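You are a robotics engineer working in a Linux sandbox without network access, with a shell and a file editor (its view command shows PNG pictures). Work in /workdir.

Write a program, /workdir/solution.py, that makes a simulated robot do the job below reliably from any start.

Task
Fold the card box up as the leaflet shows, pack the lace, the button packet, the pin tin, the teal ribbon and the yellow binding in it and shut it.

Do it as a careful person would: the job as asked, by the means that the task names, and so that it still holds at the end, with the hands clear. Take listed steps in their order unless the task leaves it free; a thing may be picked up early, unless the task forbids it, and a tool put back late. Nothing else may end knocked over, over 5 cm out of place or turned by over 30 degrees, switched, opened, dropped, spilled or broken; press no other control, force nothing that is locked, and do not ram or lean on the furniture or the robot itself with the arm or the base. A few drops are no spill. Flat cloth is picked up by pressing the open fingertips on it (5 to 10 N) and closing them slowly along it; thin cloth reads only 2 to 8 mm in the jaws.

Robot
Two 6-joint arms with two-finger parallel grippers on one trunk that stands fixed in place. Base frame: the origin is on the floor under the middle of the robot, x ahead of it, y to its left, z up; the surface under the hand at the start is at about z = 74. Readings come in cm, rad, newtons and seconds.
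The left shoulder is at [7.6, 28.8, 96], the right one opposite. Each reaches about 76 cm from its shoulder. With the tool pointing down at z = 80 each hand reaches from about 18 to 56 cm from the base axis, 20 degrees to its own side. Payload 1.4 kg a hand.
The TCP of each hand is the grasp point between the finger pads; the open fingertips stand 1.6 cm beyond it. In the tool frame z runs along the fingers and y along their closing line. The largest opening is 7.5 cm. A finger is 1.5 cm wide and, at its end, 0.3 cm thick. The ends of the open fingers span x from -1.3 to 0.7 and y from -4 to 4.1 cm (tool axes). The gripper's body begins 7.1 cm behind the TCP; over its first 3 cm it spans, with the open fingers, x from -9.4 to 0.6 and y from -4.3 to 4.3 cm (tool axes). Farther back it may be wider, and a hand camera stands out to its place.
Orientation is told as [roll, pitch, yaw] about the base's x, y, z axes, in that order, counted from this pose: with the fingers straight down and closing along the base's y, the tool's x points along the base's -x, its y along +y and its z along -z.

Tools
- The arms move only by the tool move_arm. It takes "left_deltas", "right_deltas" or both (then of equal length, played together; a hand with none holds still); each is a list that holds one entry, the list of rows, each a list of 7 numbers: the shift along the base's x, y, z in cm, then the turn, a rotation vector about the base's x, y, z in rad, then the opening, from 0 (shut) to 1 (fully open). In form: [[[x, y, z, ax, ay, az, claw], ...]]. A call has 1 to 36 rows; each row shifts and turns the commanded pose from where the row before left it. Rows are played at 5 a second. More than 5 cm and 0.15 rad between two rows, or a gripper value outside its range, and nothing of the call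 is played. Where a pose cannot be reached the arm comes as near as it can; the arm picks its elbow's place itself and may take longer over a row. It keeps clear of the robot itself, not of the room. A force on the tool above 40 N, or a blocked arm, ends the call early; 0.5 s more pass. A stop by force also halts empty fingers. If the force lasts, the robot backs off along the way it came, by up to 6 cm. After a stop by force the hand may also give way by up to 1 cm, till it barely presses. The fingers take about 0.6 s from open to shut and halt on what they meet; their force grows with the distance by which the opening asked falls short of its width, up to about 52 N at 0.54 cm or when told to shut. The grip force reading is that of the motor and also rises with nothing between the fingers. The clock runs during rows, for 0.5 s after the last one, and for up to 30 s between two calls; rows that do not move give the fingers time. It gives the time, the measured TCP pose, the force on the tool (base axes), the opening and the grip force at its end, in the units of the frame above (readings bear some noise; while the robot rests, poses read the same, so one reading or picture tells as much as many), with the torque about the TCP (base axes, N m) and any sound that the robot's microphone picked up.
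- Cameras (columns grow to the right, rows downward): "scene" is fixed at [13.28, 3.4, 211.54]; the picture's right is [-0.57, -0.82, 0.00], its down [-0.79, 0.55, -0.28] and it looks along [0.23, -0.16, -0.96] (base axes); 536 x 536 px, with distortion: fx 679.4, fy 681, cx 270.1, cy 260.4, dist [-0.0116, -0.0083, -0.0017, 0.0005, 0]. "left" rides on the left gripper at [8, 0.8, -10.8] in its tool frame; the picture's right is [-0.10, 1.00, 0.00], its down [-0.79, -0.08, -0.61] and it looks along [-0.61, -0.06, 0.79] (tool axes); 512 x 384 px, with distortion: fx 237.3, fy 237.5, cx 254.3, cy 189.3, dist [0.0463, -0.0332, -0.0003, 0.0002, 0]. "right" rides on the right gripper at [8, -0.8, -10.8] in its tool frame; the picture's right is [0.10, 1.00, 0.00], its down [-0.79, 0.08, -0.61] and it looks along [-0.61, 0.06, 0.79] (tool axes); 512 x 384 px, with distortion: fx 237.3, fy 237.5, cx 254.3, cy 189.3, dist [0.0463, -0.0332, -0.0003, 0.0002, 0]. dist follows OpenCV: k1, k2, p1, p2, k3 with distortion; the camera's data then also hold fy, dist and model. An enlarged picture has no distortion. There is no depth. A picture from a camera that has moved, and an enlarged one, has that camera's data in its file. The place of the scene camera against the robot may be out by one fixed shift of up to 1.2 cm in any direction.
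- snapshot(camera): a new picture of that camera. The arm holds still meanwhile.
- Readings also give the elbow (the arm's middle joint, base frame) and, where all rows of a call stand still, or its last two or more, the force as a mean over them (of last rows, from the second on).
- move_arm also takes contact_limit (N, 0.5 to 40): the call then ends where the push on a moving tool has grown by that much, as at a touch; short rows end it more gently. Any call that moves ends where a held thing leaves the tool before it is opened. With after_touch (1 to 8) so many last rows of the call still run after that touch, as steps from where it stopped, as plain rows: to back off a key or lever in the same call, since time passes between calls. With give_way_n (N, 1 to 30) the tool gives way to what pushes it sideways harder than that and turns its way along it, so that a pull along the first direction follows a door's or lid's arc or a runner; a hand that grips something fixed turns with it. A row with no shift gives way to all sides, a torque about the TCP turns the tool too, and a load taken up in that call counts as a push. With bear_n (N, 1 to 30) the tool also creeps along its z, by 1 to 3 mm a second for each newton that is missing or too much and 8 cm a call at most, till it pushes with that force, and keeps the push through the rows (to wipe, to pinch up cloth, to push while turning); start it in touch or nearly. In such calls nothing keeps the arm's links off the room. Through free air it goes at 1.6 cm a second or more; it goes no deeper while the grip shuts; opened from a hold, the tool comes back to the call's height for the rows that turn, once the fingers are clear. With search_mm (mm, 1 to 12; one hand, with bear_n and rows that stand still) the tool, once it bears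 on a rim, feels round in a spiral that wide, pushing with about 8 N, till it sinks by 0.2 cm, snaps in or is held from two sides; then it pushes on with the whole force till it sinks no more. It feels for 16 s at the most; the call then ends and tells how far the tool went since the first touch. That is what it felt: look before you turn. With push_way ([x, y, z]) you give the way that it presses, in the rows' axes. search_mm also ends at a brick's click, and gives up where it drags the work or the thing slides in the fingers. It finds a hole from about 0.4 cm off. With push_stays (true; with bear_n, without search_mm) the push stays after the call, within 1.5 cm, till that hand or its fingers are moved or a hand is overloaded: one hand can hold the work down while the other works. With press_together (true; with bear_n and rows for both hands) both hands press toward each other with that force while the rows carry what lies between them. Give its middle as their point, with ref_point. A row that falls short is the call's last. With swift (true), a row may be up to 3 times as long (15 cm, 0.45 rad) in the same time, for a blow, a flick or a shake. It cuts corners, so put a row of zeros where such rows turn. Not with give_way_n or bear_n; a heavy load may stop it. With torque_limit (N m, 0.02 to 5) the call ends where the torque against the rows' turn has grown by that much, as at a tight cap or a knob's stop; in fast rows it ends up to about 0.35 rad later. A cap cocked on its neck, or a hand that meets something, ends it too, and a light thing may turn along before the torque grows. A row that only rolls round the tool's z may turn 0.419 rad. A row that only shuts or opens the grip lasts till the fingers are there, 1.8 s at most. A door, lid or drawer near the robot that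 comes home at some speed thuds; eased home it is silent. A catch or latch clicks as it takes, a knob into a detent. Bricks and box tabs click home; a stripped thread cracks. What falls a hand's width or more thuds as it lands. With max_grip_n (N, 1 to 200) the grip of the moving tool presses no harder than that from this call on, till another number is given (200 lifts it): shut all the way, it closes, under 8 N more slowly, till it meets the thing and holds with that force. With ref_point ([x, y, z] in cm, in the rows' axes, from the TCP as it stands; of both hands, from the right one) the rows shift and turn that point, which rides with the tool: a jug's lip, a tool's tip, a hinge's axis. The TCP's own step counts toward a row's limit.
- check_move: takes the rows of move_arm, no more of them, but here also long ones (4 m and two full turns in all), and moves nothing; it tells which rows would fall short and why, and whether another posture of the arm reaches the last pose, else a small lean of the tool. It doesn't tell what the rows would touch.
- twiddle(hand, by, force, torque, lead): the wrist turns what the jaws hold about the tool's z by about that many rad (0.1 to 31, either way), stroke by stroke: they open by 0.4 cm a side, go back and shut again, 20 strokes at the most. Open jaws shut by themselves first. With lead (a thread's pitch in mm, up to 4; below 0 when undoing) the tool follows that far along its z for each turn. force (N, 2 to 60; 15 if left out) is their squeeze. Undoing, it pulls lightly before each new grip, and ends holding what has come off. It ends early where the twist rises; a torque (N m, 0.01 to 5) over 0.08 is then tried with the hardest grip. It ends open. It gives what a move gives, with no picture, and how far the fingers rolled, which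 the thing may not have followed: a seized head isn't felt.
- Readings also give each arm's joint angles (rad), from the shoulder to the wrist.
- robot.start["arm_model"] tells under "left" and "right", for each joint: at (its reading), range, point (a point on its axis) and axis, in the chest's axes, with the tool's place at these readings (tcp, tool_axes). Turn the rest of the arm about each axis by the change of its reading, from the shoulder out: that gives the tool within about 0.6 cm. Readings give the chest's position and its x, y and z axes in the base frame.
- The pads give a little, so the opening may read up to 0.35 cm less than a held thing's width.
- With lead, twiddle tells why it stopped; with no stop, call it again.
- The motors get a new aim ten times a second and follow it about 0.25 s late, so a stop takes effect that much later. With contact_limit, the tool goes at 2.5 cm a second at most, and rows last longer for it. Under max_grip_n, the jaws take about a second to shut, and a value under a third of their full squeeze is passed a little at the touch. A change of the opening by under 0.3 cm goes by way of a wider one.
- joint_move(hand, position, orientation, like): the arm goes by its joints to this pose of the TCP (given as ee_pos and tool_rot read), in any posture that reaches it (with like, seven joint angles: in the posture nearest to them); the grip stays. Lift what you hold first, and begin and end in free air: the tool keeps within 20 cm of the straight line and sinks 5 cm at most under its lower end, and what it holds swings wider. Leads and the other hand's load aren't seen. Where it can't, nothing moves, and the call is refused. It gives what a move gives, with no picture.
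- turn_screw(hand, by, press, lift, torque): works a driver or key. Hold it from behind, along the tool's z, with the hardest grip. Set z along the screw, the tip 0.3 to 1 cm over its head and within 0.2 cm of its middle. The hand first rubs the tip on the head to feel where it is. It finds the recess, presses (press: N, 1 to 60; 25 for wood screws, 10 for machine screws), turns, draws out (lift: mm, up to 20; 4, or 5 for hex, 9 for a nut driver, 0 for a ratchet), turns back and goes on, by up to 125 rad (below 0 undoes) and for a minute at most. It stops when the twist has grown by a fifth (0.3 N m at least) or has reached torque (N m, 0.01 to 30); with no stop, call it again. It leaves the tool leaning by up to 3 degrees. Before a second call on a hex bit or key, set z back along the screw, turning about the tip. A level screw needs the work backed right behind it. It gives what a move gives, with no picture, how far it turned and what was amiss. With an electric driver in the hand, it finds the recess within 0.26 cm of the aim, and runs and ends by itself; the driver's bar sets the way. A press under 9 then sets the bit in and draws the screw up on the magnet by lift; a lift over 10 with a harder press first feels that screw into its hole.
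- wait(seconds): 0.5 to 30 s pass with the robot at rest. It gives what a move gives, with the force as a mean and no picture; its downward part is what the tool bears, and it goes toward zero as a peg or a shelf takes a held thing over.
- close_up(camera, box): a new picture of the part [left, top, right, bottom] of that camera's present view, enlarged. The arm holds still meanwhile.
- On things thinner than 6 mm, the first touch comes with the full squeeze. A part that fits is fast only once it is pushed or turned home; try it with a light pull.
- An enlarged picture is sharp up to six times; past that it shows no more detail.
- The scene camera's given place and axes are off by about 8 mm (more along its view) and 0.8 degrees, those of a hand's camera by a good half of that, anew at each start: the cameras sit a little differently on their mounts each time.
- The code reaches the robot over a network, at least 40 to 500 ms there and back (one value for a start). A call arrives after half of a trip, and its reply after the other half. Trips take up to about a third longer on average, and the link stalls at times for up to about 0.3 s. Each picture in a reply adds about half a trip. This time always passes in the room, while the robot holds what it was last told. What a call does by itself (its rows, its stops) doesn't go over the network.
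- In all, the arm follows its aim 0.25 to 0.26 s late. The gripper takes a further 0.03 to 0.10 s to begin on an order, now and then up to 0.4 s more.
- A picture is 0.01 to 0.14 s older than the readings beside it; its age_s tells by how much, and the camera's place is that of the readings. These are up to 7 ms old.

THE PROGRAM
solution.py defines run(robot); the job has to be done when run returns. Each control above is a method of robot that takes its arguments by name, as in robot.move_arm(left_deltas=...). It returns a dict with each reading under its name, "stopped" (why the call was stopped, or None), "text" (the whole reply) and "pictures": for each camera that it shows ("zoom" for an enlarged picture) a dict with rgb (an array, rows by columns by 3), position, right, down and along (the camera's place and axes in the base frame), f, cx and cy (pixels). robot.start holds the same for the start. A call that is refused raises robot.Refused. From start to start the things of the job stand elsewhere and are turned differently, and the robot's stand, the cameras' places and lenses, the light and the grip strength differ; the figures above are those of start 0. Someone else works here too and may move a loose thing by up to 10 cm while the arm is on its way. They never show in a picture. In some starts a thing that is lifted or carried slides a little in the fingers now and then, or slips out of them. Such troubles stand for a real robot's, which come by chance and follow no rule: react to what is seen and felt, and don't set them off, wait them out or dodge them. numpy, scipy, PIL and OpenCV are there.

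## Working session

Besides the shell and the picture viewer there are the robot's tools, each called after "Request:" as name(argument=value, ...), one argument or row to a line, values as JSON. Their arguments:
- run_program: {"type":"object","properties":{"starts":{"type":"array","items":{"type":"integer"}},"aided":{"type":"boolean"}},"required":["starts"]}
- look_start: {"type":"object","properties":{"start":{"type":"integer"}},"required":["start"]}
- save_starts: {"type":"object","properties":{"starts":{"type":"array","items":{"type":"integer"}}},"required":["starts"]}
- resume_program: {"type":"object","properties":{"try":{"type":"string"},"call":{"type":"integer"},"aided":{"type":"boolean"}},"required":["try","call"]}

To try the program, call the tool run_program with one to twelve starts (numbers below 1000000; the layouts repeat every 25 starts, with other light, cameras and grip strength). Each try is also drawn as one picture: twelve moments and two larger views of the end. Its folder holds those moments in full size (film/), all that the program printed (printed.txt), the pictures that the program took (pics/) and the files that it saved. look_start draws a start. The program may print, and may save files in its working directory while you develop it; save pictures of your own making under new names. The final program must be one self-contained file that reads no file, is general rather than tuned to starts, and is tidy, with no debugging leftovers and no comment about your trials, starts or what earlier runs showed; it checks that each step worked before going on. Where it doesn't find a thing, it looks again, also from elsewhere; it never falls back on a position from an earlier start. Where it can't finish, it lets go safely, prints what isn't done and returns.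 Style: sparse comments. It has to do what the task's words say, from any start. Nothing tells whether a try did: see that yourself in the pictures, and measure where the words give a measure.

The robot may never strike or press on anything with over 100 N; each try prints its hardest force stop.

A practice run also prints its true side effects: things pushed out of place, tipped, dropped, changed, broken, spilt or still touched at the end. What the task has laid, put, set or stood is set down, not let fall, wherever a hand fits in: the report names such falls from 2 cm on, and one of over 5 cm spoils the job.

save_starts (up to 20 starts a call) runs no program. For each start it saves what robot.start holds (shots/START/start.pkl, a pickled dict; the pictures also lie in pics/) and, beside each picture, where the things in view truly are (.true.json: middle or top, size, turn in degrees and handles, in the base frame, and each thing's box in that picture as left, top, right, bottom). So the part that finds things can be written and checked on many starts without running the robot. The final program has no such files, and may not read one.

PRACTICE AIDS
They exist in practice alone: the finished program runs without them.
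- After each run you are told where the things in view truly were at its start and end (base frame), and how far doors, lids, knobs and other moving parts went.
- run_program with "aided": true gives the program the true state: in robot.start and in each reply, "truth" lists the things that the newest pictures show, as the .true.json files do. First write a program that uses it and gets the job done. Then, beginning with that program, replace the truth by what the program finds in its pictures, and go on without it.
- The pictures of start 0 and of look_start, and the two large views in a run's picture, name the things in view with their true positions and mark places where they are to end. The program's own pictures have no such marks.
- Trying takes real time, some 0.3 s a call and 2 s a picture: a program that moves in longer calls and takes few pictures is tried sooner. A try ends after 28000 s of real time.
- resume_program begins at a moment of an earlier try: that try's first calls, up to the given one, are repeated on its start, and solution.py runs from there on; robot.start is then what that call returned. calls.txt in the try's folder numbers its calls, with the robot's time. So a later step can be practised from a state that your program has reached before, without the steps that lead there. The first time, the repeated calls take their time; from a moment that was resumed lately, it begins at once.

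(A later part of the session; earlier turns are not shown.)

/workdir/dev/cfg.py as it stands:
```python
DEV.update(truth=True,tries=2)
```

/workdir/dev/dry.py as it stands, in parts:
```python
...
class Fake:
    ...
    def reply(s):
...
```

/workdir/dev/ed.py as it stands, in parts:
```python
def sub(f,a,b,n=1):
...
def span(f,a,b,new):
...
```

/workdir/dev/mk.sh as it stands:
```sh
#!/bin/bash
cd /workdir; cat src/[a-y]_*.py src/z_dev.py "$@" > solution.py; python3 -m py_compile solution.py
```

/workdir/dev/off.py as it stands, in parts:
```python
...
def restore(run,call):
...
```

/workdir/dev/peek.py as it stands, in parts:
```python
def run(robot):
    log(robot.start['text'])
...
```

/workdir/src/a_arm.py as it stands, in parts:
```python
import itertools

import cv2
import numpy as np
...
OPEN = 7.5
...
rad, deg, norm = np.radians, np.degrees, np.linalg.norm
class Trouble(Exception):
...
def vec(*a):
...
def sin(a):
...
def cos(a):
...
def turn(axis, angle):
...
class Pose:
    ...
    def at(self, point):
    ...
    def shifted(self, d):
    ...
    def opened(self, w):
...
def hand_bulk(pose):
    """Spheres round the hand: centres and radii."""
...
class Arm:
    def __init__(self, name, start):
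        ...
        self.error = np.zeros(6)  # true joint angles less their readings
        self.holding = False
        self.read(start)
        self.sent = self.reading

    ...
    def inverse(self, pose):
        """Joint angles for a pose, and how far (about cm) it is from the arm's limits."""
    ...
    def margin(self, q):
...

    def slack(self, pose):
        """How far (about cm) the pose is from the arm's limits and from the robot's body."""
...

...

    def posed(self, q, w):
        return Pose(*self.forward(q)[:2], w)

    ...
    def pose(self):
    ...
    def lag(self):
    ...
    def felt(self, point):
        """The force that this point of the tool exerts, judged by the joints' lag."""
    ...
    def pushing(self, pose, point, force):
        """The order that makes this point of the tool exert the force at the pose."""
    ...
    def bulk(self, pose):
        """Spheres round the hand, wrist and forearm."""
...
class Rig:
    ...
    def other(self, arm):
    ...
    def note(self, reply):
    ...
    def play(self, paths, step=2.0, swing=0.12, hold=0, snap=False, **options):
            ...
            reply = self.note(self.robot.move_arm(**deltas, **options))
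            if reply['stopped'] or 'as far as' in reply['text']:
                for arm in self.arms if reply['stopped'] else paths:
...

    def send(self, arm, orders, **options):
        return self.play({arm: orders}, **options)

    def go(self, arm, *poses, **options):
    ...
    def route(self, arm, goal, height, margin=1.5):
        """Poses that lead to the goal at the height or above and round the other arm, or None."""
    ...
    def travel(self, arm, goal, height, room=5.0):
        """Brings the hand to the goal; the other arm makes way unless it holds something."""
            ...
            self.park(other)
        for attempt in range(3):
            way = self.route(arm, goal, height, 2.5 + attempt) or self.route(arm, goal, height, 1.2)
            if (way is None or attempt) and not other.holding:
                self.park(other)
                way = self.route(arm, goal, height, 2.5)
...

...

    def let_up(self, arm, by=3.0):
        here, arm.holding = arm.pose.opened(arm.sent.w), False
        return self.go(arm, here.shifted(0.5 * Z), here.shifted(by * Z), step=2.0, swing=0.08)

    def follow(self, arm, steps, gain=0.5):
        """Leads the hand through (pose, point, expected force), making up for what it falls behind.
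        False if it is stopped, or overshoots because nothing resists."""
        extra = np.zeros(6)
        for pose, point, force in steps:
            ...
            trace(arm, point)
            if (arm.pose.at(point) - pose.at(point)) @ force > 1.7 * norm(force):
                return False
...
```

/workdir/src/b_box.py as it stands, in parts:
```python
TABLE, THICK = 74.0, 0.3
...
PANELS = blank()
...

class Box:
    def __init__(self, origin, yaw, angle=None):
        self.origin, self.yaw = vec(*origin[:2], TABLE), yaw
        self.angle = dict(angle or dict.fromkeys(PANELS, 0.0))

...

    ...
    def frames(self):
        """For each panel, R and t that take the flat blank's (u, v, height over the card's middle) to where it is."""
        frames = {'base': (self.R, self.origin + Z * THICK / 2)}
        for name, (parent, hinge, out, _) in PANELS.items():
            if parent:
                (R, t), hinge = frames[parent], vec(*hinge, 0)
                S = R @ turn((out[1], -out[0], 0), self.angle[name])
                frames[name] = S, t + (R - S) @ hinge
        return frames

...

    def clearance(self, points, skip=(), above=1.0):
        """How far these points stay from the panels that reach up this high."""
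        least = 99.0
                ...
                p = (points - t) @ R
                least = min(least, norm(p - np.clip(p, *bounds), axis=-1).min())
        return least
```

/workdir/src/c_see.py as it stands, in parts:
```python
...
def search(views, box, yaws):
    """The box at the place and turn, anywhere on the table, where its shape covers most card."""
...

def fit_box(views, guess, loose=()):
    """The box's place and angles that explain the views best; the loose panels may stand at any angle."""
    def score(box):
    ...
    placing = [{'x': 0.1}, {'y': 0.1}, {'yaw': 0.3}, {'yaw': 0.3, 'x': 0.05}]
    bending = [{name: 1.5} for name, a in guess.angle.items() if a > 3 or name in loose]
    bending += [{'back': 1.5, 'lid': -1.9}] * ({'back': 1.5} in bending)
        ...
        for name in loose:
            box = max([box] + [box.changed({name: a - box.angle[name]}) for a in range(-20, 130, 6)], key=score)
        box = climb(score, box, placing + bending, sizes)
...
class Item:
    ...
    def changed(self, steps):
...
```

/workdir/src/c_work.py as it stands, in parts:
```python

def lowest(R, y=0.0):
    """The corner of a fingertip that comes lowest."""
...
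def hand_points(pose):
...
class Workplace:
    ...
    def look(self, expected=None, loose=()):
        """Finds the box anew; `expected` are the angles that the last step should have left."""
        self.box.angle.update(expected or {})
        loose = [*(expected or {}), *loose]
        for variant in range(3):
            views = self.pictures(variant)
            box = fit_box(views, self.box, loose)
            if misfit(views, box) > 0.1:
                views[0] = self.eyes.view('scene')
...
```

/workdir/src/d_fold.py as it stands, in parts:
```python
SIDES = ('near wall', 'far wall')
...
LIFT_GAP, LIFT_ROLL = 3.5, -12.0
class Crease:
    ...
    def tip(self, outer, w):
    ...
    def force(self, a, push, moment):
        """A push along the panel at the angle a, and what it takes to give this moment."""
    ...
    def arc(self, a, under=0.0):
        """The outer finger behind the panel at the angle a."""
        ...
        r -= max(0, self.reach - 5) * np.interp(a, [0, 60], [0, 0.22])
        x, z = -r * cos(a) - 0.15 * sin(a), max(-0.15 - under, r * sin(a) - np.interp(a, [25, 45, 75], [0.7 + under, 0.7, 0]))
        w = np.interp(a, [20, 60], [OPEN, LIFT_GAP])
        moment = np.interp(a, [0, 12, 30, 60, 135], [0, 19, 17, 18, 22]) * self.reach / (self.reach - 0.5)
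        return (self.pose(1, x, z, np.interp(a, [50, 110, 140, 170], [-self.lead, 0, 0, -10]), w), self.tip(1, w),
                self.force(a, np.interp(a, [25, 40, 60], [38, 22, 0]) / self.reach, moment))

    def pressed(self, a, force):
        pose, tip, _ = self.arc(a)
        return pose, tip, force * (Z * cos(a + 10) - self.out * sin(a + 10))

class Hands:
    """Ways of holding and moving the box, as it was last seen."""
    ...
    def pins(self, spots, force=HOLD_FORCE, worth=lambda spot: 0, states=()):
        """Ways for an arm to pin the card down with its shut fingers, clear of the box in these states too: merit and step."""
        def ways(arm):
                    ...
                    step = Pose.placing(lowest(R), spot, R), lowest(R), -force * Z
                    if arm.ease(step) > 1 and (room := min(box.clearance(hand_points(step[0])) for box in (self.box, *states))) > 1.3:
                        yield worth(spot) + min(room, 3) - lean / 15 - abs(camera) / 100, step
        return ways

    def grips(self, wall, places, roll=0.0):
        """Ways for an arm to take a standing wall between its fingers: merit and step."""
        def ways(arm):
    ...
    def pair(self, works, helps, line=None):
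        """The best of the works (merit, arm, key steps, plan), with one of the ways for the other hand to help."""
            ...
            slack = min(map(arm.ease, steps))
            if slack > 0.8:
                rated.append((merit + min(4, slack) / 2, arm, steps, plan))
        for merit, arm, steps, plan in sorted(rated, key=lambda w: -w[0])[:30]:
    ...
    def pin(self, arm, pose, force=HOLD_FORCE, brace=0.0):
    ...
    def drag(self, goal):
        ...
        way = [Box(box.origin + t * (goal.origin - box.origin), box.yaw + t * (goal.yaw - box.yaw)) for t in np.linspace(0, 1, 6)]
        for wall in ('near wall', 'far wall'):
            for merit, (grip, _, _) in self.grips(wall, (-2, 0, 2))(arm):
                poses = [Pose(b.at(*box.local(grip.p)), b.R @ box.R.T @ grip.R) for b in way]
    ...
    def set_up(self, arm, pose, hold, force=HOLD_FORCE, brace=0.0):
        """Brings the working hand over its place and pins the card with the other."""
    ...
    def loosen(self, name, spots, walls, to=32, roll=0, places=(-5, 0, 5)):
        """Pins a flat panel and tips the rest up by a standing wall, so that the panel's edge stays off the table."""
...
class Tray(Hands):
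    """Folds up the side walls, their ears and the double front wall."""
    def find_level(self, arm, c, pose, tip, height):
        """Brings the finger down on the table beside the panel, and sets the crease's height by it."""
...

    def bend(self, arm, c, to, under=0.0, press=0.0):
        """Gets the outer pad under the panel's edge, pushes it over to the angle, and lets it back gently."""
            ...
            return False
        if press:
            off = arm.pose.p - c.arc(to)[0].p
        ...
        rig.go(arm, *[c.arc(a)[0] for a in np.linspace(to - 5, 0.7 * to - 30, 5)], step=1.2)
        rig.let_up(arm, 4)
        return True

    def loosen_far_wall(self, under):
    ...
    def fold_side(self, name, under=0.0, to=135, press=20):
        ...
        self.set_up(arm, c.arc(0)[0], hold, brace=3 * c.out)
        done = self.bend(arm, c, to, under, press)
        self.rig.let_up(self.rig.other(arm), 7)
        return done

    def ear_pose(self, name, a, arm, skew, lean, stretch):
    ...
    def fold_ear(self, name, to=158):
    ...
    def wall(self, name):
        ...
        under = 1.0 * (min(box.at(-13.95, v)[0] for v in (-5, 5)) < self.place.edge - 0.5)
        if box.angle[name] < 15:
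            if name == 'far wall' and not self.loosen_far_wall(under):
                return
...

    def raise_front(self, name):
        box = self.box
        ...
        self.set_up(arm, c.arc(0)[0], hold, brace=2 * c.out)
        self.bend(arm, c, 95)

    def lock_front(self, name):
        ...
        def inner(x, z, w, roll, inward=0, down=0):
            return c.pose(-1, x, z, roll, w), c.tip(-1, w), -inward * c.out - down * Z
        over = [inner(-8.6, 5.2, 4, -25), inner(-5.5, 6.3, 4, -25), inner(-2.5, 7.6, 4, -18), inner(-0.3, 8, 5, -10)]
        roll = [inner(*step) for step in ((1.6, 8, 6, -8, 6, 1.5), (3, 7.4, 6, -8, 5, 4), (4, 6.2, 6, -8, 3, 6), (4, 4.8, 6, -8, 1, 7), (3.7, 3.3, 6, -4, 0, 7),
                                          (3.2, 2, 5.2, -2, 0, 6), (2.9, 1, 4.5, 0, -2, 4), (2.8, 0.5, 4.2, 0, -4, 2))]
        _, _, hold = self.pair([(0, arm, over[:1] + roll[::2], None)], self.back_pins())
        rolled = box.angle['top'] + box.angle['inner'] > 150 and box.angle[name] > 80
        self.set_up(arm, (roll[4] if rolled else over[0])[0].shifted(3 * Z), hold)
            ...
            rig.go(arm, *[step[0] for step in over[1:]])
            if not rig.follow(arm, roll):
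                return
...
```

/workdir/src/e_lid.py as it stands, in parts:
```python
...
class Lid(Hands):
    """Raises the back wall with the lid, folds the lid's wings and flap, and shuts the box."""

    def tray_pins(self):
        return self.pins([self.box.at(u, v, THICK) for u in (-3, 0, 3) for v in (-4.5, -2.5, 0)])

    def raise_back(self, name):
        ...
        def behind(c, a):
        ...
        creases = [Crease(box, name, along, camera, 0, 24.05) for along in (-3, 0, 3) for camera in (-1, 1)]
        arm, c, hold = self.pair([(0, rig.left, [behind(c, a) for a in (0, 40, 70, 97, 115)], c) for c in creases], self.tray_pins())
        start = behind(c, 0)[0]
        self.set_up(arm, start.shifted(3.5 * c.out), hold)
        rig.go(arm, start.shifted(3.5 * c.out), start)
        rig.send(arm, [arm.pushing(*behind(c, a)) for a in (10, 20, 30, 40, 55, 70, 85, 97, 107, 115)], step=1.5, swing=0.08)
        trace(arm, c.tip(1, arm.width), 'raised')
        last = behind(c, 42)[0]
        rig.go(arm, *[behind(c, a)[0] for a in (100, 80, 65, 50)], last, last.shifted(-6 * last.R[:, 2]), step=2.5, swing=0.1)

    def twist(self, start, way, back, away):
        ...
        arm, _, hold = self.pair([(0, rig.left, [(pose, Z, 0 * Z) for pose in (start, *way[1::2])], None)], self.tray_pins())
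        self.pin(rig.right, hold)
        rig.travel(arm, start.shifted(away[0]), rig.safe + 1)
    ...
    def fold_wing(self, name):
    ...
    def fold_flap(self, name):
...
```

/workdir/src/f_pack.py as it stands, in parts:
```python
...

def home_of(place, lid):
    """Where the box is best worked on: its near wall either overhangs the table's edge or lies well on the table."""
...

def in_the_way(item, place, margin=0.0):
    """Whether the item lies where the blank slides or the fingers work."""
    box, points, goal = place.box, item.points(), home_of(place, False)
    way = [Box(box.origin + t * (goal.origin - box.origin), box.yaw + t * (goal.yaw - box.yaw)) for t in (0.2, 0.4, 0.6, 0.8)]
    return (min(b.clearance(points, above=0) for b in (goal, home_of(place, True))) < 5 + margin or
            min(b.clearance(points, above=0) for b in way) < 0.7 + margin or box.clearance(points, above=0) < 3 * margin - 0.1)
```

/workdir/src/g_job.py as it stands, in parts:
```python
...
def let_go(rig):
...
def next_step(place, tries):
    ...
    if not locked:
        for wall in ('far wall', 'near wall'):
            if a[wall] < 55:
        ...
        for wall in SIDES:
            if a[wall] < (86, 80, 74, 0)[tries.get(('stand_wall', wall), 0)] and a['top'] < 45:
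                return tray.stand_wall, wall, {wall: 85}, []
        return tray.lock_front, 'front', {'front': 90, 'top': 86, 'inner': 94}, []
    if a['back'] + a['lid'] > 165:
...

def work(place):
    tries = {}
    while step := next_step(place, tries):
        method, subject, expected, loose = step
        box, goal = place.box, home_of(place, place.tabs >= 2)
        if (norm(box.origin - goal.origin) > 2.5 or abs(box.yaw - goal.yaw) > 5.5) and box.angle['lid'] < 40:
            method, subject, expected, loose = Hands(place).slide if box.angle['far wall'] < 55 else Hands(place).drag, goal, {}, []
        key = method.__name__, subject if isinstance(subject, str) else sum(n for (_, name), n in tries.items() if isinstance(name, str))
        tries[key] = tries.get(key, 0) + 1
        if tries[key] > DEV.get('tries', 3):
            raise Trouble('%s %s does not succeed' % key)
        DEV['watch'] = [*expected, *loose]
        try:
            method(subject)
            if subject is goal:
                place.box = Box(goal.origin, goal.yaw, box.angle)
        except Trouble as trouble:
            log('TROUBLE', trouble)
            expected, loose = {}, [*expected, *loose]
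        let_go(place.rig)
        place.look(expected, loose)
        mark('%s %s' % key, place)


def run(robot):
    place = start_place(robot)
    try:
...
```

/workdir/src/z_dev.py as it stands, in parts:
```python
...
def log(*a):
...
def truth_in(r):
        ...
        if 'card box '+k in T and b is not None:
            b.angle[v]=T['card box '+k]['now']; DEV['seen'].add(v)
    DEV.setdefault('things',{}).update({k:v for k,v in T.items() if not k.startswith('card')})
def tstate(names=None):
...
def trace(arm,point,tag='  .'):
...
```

```bash
cd /workdir && cat dev/ed.py && cat > /tmp/e1.py <<'E'
import sys; sys.path.insert(0,'dev')
from ed import *
sub(A,"import itertools\n","import itertools\nimport re\n")
sub(A,"        self.holding = False\n","        self.holding = self.adrift = False\n")
span(A,"    def slack(self, pose):","    def posed(self",'''    def body_room(self, pose):
        centres, radii = hand_bulk(pose)
        plate = norm(np.maximum(0, centres[:, ::2] - (15, 85)), axis=1)
        shoulder = np.hypot(norm(centres[:, :2] - self.foot[:2], axis=1) - 7.5, np.maximum(0, centres[:, 2] - 103))
        return 0.7 + (np.minimum(plate, shoulder) - radii).min()

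    def slack(self, pose):
        """How far (about cm) the pose is from the arm's limits and from the robot's body."""
        q, slack = self.inverse(pose)
        return min(slack, self.margin(q - self.error), self.body_room(pose))

    def ease(self, step):
        """The slack of a step (pose, point, force), and of the order for it."""
        slack = self.slack(step[0])
        if slack > 0 and np.any(step[2]):
            order = self.pushing(*step)
            return min(slack, 0.5 + self.inverse(order)[1], self.body_room(order))
        return slack

''')
span(A,"            if reply['stopped'] or 'as far as'","    def send(self",'''            if reply['stopped']:
                for arm in self.arms:
                    arm.sent, arm.adrift = arm.reading.opened(arm.sent.w), True
                return False
            if short := re.search(r'as far as the arm can: row (\\d+)', reply['text']):
                for arm, order in zip(paths, rows[i + int(short[1]) - 1]):
                    arm.sent, arm.adrift = order, True
                return False
        return True

    def find_aim(self, arm):
        """A call that ended early leaves the robot's aim unknown; in free air, a move to where the hand stands sets it."""
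        if arm.adrift and not arm.holding:
            here, read = arm.reading.opened(arm.sent.w), {key: list(map(float, self.reply[arm.name + '_' + key])) for key in ('ee_pos', 'tool_rot', 'joint angles')}
            log('adrift', arm.name, arm.sent.p - here.p, deg(arm.lag()))
            try:
                self.note(self.robot.joint_move(hand=arm.name, position=read['ee_pos'], orientation=read['tool_rot'], like=read['joint angles']))
            except self.robot.Refused as e:
                log('refused', e)
            arm.sent, arm.adrift = here, False

''')
sub(A,'''        for attempt in range(3):
            way = self.route(''','''        for attempt in range(3):
            if arm.adrift:
                self.let_up(arm, 1)
            way = self.route(''')
span(A,"    def let_up(self","    def follow(",'''    def let_up(self, arm, by=3.0):
        if arm.adrift:
            by = max(by, min(5, self.safe - arm.pose.p[2]))
        here, arm.holding = arm.pose.opened(arm.sent.w), False
        self.go(arm, here.shifted(0.5 * Z), here.shifted(by * Z), step=2.0, swing=0.08)
        self.find_aim(arm)

''')
span(A,"    def follow(self","        extra = np.zeros(6)",'''    def follow(self, arm, steps, gain=0.5, limit=25):
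        """Leads the hand through (pose, point, expected force), making up for what it falls behind.
        False if it is stopped, or has to push harder than the limit."""
''')
sub(A,"            if (arm.pose.at(point) - pose.at(point)) @ force > 1.7 * norm(force):","            if norm(arm.felt(point)) > limit:")

# box: top holds the whole roll
sub(B,'''        for name, (parent, hinge, out, _) in PANELS.items():
            if parent:
                (R, t), hinge = frames[parent], vec(*hinge, 0)
                S = R @ turn((out[1], -out[0], 0), self.angle[name])
''','''        angle = dict(self.angle, top=min(82, self.angle['inner']), inner=max(0, self.angle['inner'] - 82))
        for name, (parent, hinge, out, _) in PANELS.items():
            if parent:
                (R, t), hinge = frames[parent], vec(*hinge, 0)
                S = R @ turn((out[1], -out[0], 0), angle[name])
''')
sub(B,"class Box:\n","class Box:\n    \"\"\"Where the base lies, and each panel's angle to its parent; the inner wall's is counted from the front wall.\"\"\"\n\n")
sub(B,'''    def clearance(self, points, skip=(), above=1.0):
        """How far these points stay''','''    def clearance(self, points, skip=(), above=1.0, radii=0.0):
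        """How far these points, or spheres round them, stay''')
sub(B,"norm(p - np.clip(p, *bounds), axis=-1).min())","(norm(p - np.clip(p, *bounds), axis=-1) - radii).min())")
sub(C,'''def fit_box(views, guess, loose=()):
    """The box's place and angles that explain the views best; the loose panels may stand at any angle."""''','''def fit_box(views, guess, loose=(), fixed=()):
    """The box's place and angles that explain the views best; the loose panels may stand at any angle."""''')
sub(C,"    bending = [{name: 1.5} for name, a in guess.angle.items() if a > 3 or name in loose]","    loose = [name for name in loose if name not in fixed]\n    bending = [{name: 1.5} for name, a in guess.angle.items() if (abs(a) > 3 or name in loose) and name not in fixed]")
sub(C,"for a in range(-20, 130, 6)], key=score)","for a in range(-20, 185 if name == 'inner' else 130, 6)], key=score)")
sub(W,"            box = fit_box(views, self.box, loose)\n","            box = fit_box(views, self.box, loose, LOCKED if self.tabs >= 2 else ())\n")
sub(W,"def lowest(R, y=0.0):","LOCKED = {'front': 90, 'inner': 180, 'near wall': 89, 'far wall': 89, 'near front ear': 90, 'far front ear': 90}\n\n\ndef lowest(R, y=0.0):")
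sub(W,"        self.box.angle.update(expected or {})\n","        self.box.angle.update(expected or {}, **LOCKED if self.tabs >= 2 else {})\n")
sub(Z,"            b.angle[v]=T['card box '+k]['now']; DEV['seen'].add(v)\n","            DEV.setdefault('raw',{})[v]=T['card box '+k]['now']; DEV['seen'].add(v)\n    if b is not None:\n        b.angle.update(DEV.get('raw',{})); b.angle['inner']=DEV.get('raw',{}).get('inner',0)+DEV.get('raw',{}).get('top',0); b.angle['top']=0\n        if 'top' not in DEV['seen']: DEV['seen'].discard('inner')\n")

# folding
span(D,"        x, z = -r * cos(a) - 0.15 * sin(a)","    def pressed(self",'''        x, z = -r * cos(a) - 0.15 * sin(a), max(-0.15 - under, r * sin(a) - np.interp(a, [25, 45, 75], [0.7 + under, 0.7, 0]))
        drop = np.interp(a, [22, 45, 62, 90], [0, 0.7, 0.6, 0]) * (self.reach < 5)
        w = np.interp(a, [20, 60], [OPEN, LIFT_GAP])
        moment = np.interp(a, [0, 12, 30, 60, 135], [0, 19, 18, 19, 22]) * self.reach / (self.reach - 0.5)
        push = np.interp(a, [25, 35, 45, 60, 80], [38, 32, 24, 13, 0] if self.reach < 5 else [38, 27, 16, 0, 0]) / self.reach
        return (self.pose(1, x + 0.25 * drop, z - drop, np.interp(a, [50, 110, 140, 170], [-self.lead, 0, 0, -10]), w), self.tip(1, w),
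                self.force(a, push, moment))

''')
sub(D,'''                    if arm.ease(step) > 1 and (room := min(box.clearance(hand_points(step[0])) for box in (self.box, *states))) > 1.3:
                        yield worth(spot) + min(room, 3) - lean / 15 - abs(camera) / 100, step
''','''                    if arm.ease(step) > 1 and (room := min(box.clearance(hand_points(step[0])) for box in (self.box, *states))) > 1.3:
                        centres, radii = (a[12:] for a in arm.bulk(step[0]))
                        room = min(room, *(box.clearance(centres, radii=radii) for box in (self.box, *states[-1:])))
                        if room > 0.3:
                            yield worth(spot) + min(room, 3) - lean / 15 - abs(camera) / 100, step
''')
sub(D,'''            if slack > 0.8:
                rated.append((merit + min(4, slack) / 2, arm, steps, plan))''','''            if slack > 0.2:
                rated.append((merit + min(4, slack) / 2 - 4 * max(0, 1 - slack), arm, steps, plan))''')
span(D,"    def bend(self","        if press:",'''    def bend(self, arm, c, start, to, under=0.0, press=0.0):
        """Gets the outer pad under the panel's edge, pushes it over to the angle, and lets it back gently."""
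        rig, (first, tip, _) = self.rig, c.arc(0, under)
        if under:
            rig.travel(arm, first.shifted(1.3 * c.out + 3 * Z), TABLE + 3)
            rig.go(arm, first.shifted(1.3 * c.out), step=1.0)
        else:
            self.find_level(arm, c, first, tip, 3)
        first = c.arc(0, under)[0]
        if start < 18:
            rig.send(arm, [arm.pushing(first, tip, -f * c.out - (0 if under else 2) * Z) for f in (1, 34 / c.reach)], step=0.8, swing=0.05, hold=1)
            trace(arm, tip, 'slide')
            found = (arm.pose.at(tip) - first.at(tip)) @ c.out + 0.25
            if c.reach < 5 and abs(found) < 1.5:
                c.point = c.point + (max(found, -0.3) if start > 11 else found) * c.out
            rig.send(arm, [arm.pushing(*c.arc(a, under)) for a in (10, 14, 18, 22, 26, 30, 35)], step=1.0, swing=0.06)
        else:
            rig.send(arm, [arm.order(first), arm.order(c.arc(25, under)[0]), arm.pushing(*c.arc(42, under))], step=1.0, swing=0.06)
        trace(arm, tip, 'lifted')
        if not rig.follow(arm, [c.arc(a, under) for a in (42, 50, 60, 72, 87, 103, 120) if a < to - 3] + [c.arc(to)] * 2):
            return rig.let_up(arm, 2)
''')
sub(D,"        rig.let_up(arm, 4)\n        return True\n","        rig.let_up(arm, 4)\n")
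sub(D,'''        done = self.bend(arm, c, to, under, press)
        self.rig.let_up(self.rig.other(arm), 7)
        return done
''','''        self.bend(arm, c, box.angle[name], to, under, press)
''')
sub(D,"        self.bend(arm, c, 95)","        self.bend(arm, c, box.angle[name], 95)")
span(D,"        if box.angle[name] < 15:\n            if name == 'far wall'","    def raise_front",'''        s, opposite = (-1, 'far wall') if name == 'near wall' else (1, 'near wall')
        if box.angle[name] < 15 and not (under and s < 0):
            if box.angle[opposite] > 55:
                self.loosen(name, [(10.7 * s, v) for v in (-4, 0, 4)], [opposite])
            elif not self.loosen_far_wall(under):
                return
        self.fold_side(name, under * (s < 0))

''')
span(D,"        over = [inner(","        _, _, hold = self.pair([(0, arm, over",'''        over = [inner(-8.6, 5.2, 4, -25), inner(-5.5, 6.6, 4, -25), inner(-2.5, 8.4, 4, -18), inner(-0.4, 9.1, 5, -10)]
        roll = [inner(*step) for step in ((1.3, 9.0, 6, -8, 3.8, 2.2), (2.7, 7.9, 6, -8, 2.3, 4), (3.5, 6.3, 6, -8, 0.3, 5), (3.6, 4.8, 6, -8, -0.5, 6), (3.5, 3.3, 6, -4, -1, 7),
                                          (3.2, 2, 5.2, -2, -1, 6), (2.9, 1, 4.5, 0, -2, 4), (2.8, 0.5, 4.2, 0, -4, 2))]
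''')
sub(D,"box.angle['top'] + box.angle['inner'] > 150","box.angle['inner'] > 150")
sub(D,"            if not rig.follow(arm, roll):","            if not rig.follow(arm, roll, limit=16):")
sub(L,'''    def tray_pins(self):
        return self.pins([self.box.at(u, v, THICK) for u in (-3, 0, 3) for v in (-4.5, -2.5, 0)])''','''    def tray_pins(self, states=()):
        return self.pins([self.box.at(u, v, THICK) for u in (-5, -2.5, 0, 3) for v in (-4, -2, 0)], 21, states=states)''')
sub(L,"for a in (0, 40, 70, 97, 115)], c) for c in creases], self.tray_pins())","for a in (0, 40, 70, 90, 106)], c) for c in creases],\n                                 self.tray_pins([box.changed({'back': 90 - box.angle['back'], 'lid': 22 - box.angle['lid']})]))")
sub(L,"        self.set_up(arm, start.shifted(3.5 * c.out), hold)","        self.set_up(arm, start.shifted(3.5 * c.out), hold, 21)")
sub(L,"(10, 20, 30, 40, 55, 70, 85, 97, 107, 115)]","(10, 20, 30, 40, 55, 70, 85, 97, 106)]")
sub(L,"for a in (100, 80, 65, 50)]","for a in (95, 80, 65, 50)]")
sub(L,"        self.pin(rig.right, hold)","        self.pin(rig.right, hold, 21)")
sub(G,"        for wall in ('far wall', 'near wall'):","        for wall in SIDES if a['near wall'] > 15 > a['far wall'] else SIDES[::-1]:")
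sub(G,"and a['top'] < 45:","and a['inner'] < 50:")
sub(G,"{'front': 90, 'top': 86, 'inner': 94}","{'front': 90, 'inner': 180}")
span(G,"def work(place):","def run(robot):",'''def work(place):
    tries, stuck = {}, False
    while step := next_step(place, tries):
        method, subject, expected, loose = step
        box, goal = place.box, home_of(place)
        off = max(norm(box.origin - goal.origin) / 2.5, abs(box.yaw - goal.yaw) / 5.5)
        if off > (0.3 if stuck else 1) and box.angle['lid'] < 70:
            method, subject, expected, loose = Hands(place).slide if max(box.angle[wall] for wall in SIDES) < 55 else Hands(place).drag, goal, {}, []
        key = method.__name__, subject if isinstance(subject, str) else sum(n for (_, name), n in tries.items() if isinstance(name, str))
        tries[key], stuck = tries.get(key, 0) + 1, False
        if tries[key] > DEV.get('tries', 3):
            raise Trouble('%s %s does not succeed' % key)
        DEV['watch'] = [*expected, *loose]
        try:
            method(subject)
            if subject is goal:
                place.box = Box(goal.origin, goal.yaw, box.angle)
        except Trouble as trouble:
            log('TROUBLE', trouble)
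            expected, loose, stuck = {}, [*expected, *loose], True
        let_go(place.rig)
        place.look(expected, loose)
        mark('%s %s' % key, place)


''')
span(P,"def home_of(place, lid):","def in_the_way(",'''LID_HOME = Box((39, -9), 11)


def home_of(place):
    """Where the box is best worked on; flat, its near wall either overhangs the table's edge or lies well on the table."""
    if place.tabs >= 2:
        return LID_HOME
    if min(place.box.angle[wall] for wall in SIDES) > 55:
        return Box((38, -8), 0)
    return Box((min(38, place.edge + 11.5) if place.edge > 24.5 else max(38.5, place.edge + 16.3), -8), 0)


''')
sub(P,"home_of(place, False)","home_of(place)")
sub(P,"home_of(place, True)","LID_HOME")
sub(G,"home_of(place, False)","home_of(place)")
E
python3 /tmp/e1.py && dev/mk.sh dev/cfg.py && grep -n "let_up(" src/*.py | grep -v "^src/a_arm" | grep "if \|return" 
```

```text
def sub(f,a,b,n=1):
    s=open(f).read(); assert s.count(a)>=1,(f,a); assert n==0 or s.count(a)==n,(f,a,s.count(a)); open(f,'w').write(s.replace(a,b))
def span(f,a,b,new):
    s=open(f).read(); assert s.count(a)==1,(a,s.count(a)); i=s.index(a); j=s.index(b,i+1) if b else len(s); open(f,'w').write(s[:i]+new+s[j:])
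A,B,C,W,D,L,P,G,Z=['/workdir/src/'+n for n in 'a_arm.py b_box.py c_see.py c_work.py d_fold.py e_lid.py f_pack.py g_job.py z_dev.py'.split()]
src/d_fold.py:269:            return rig.let_up(arm, 2)
```

```bash
cd /workdir && python3 - <<'E'
import sys; sys.path.insert(0,'dev')
from ed import *
sub(D,"        for wall in ('near wall', 'far wall'):\n            for merit, (grip","        for wall in [wall for wall in SIDES if box.angle[wall] > 55]:\n            for merit, (grip")
E
cat > /tmp/t9.py <<'E'
import sys; sys.path.insert(0,'dev')
from off import *
class Stop(Exception): pass
def su(self,*a,**k): raise Stop
Hands.set_up=su; Hands.pin=su
def go(f):
    t=time.time()
    try: f()
    except Stop: pass
    except Trouble as e: print('TROUBLE',e)
def fix(place):
    a=place.box.angle; a['inner']+=a['top']; a['top']=0; return place
for run,call in (('084_start13',515),('084_start17',489)):
    place=fix(restore(run,call)); print(run,'back'); place.box.angle['back']=15; go(lambda:Lid(place).raise_back('back'))
    place.box.angle.update(back=35,lid=5); go(lambda:Lid(place).fold_wing('near wing')); go(lambda:Lid(place).fold_wing('far wing')); go(lambda:Lid(place).fold_flap('flap'))
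for run,call in (('084_start19',115),('084_start6',82),('084_start14',122)):
    place=restore(run,call); print(run,'far by grip'); place.box.angle.update({'near wall':87,'near front ear':-25,'near back ear':-25}); go(lambda:Tray(place).wall('far wall')); go(lambda:Tray(place).fold_side('far wall'))
place=restore('084_start14',239); go(lambda:Tray(place).fold_ear('far back ear'))
E
python3 /tmp/t9.py
```

```text
084_start13 back
pair left  hold [ 3.27 -2.22  1.96] [-0.23  0.41 -0.88] room 3.0 merit 2.1
pair left  hold [-2.5 -2.   1.9] [ 0.  0. -1.] room 7.5 merit 6.9
pair left  hold [-2.5 -2.   1.9] [ 0.  0. -1.] room 6.6 merit 7.0
pair left  hold [ 0.13 -2.37  1.85] [-0.12  0.21 -0.97] room 4.3 merit 4.7
084_start17 back
pair left  hold [ 3.27 -2.23  1.96] [-0.22  0.41 -0.88] room 2.4 merit 1.5
pair left  hold [-2.5 -2.   1.9] [ 0.  0. -1.] room 7.5 merit 6.8
pair left  hold [-2.5 -2.   1.9] [ 0.  0. -1.] room 6.1 merit 7.0
pair left  hold [ 0.12 -2.37  1.85] [-0.12  0.21 -0.97] room 3.8 merit 4.4
084_start19 far by grip
pair left  hold [10.7 -4.   1.9] [ 0.  0. -1.] room 4.5 merit 5.4
pair right [0, 1, 30, 4.8, 14] hold [-3.97  5.78  1.8 ] [ 0.3  -0.36 -0.88] room 1.2 merit -4.1
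084_start6 far by grip
pair left  hold [10.7 -4.   1.9] [ 0.  0. -1.] room 6.1 merit 5.3
pair right [0, 1, 30, 4.8, 14] hold [-1.99  5.78  1.8 ] [ 0.32 -0.35 -0.88] room 2.0 merit -3.1
084_start14 far by grip
pair left  hold [10.7 -4.   1.9] [ 0.  0. -1.] room 5.3 merit 5.3
pair right [0, 1, 30, 4.8, 14] hold [-4.02  5.78  1.8 ] [ 0.31 -0.35 -0.88] room 2.1 merit -2.1
pair left [0, 0, 15] hold [-4.22 -6.    1.98] [-0.11  0.21 -0.97] room 4.0 merit 1.3
```

```bash
cd /workdir && dev/mk.sh dev/cfg.py && cat > dev/sum.sh <<'E'
#!/bin/bash
# compact view of a run: marks, notes, troubles
for d in /workdir/runs/$1*; do echo "#### $(basename $d)"; grep '^==\|NOTE\|TROUBLE\|GIVEN\|DONE\|adrift\|refused\|not seen\|lost' $d/log.txt | sed 's/ | call / @/; s/ cpu[0-9]*//; s/out of reach, approached as far as the arm can//' | cut -c1-${2:-125} | awk '/^== (found|cleared|slid)/{printf "%s; ", $2; next} {print}'; done
E
chmod +x dev/sum.sh
```

```text
(no output)
```

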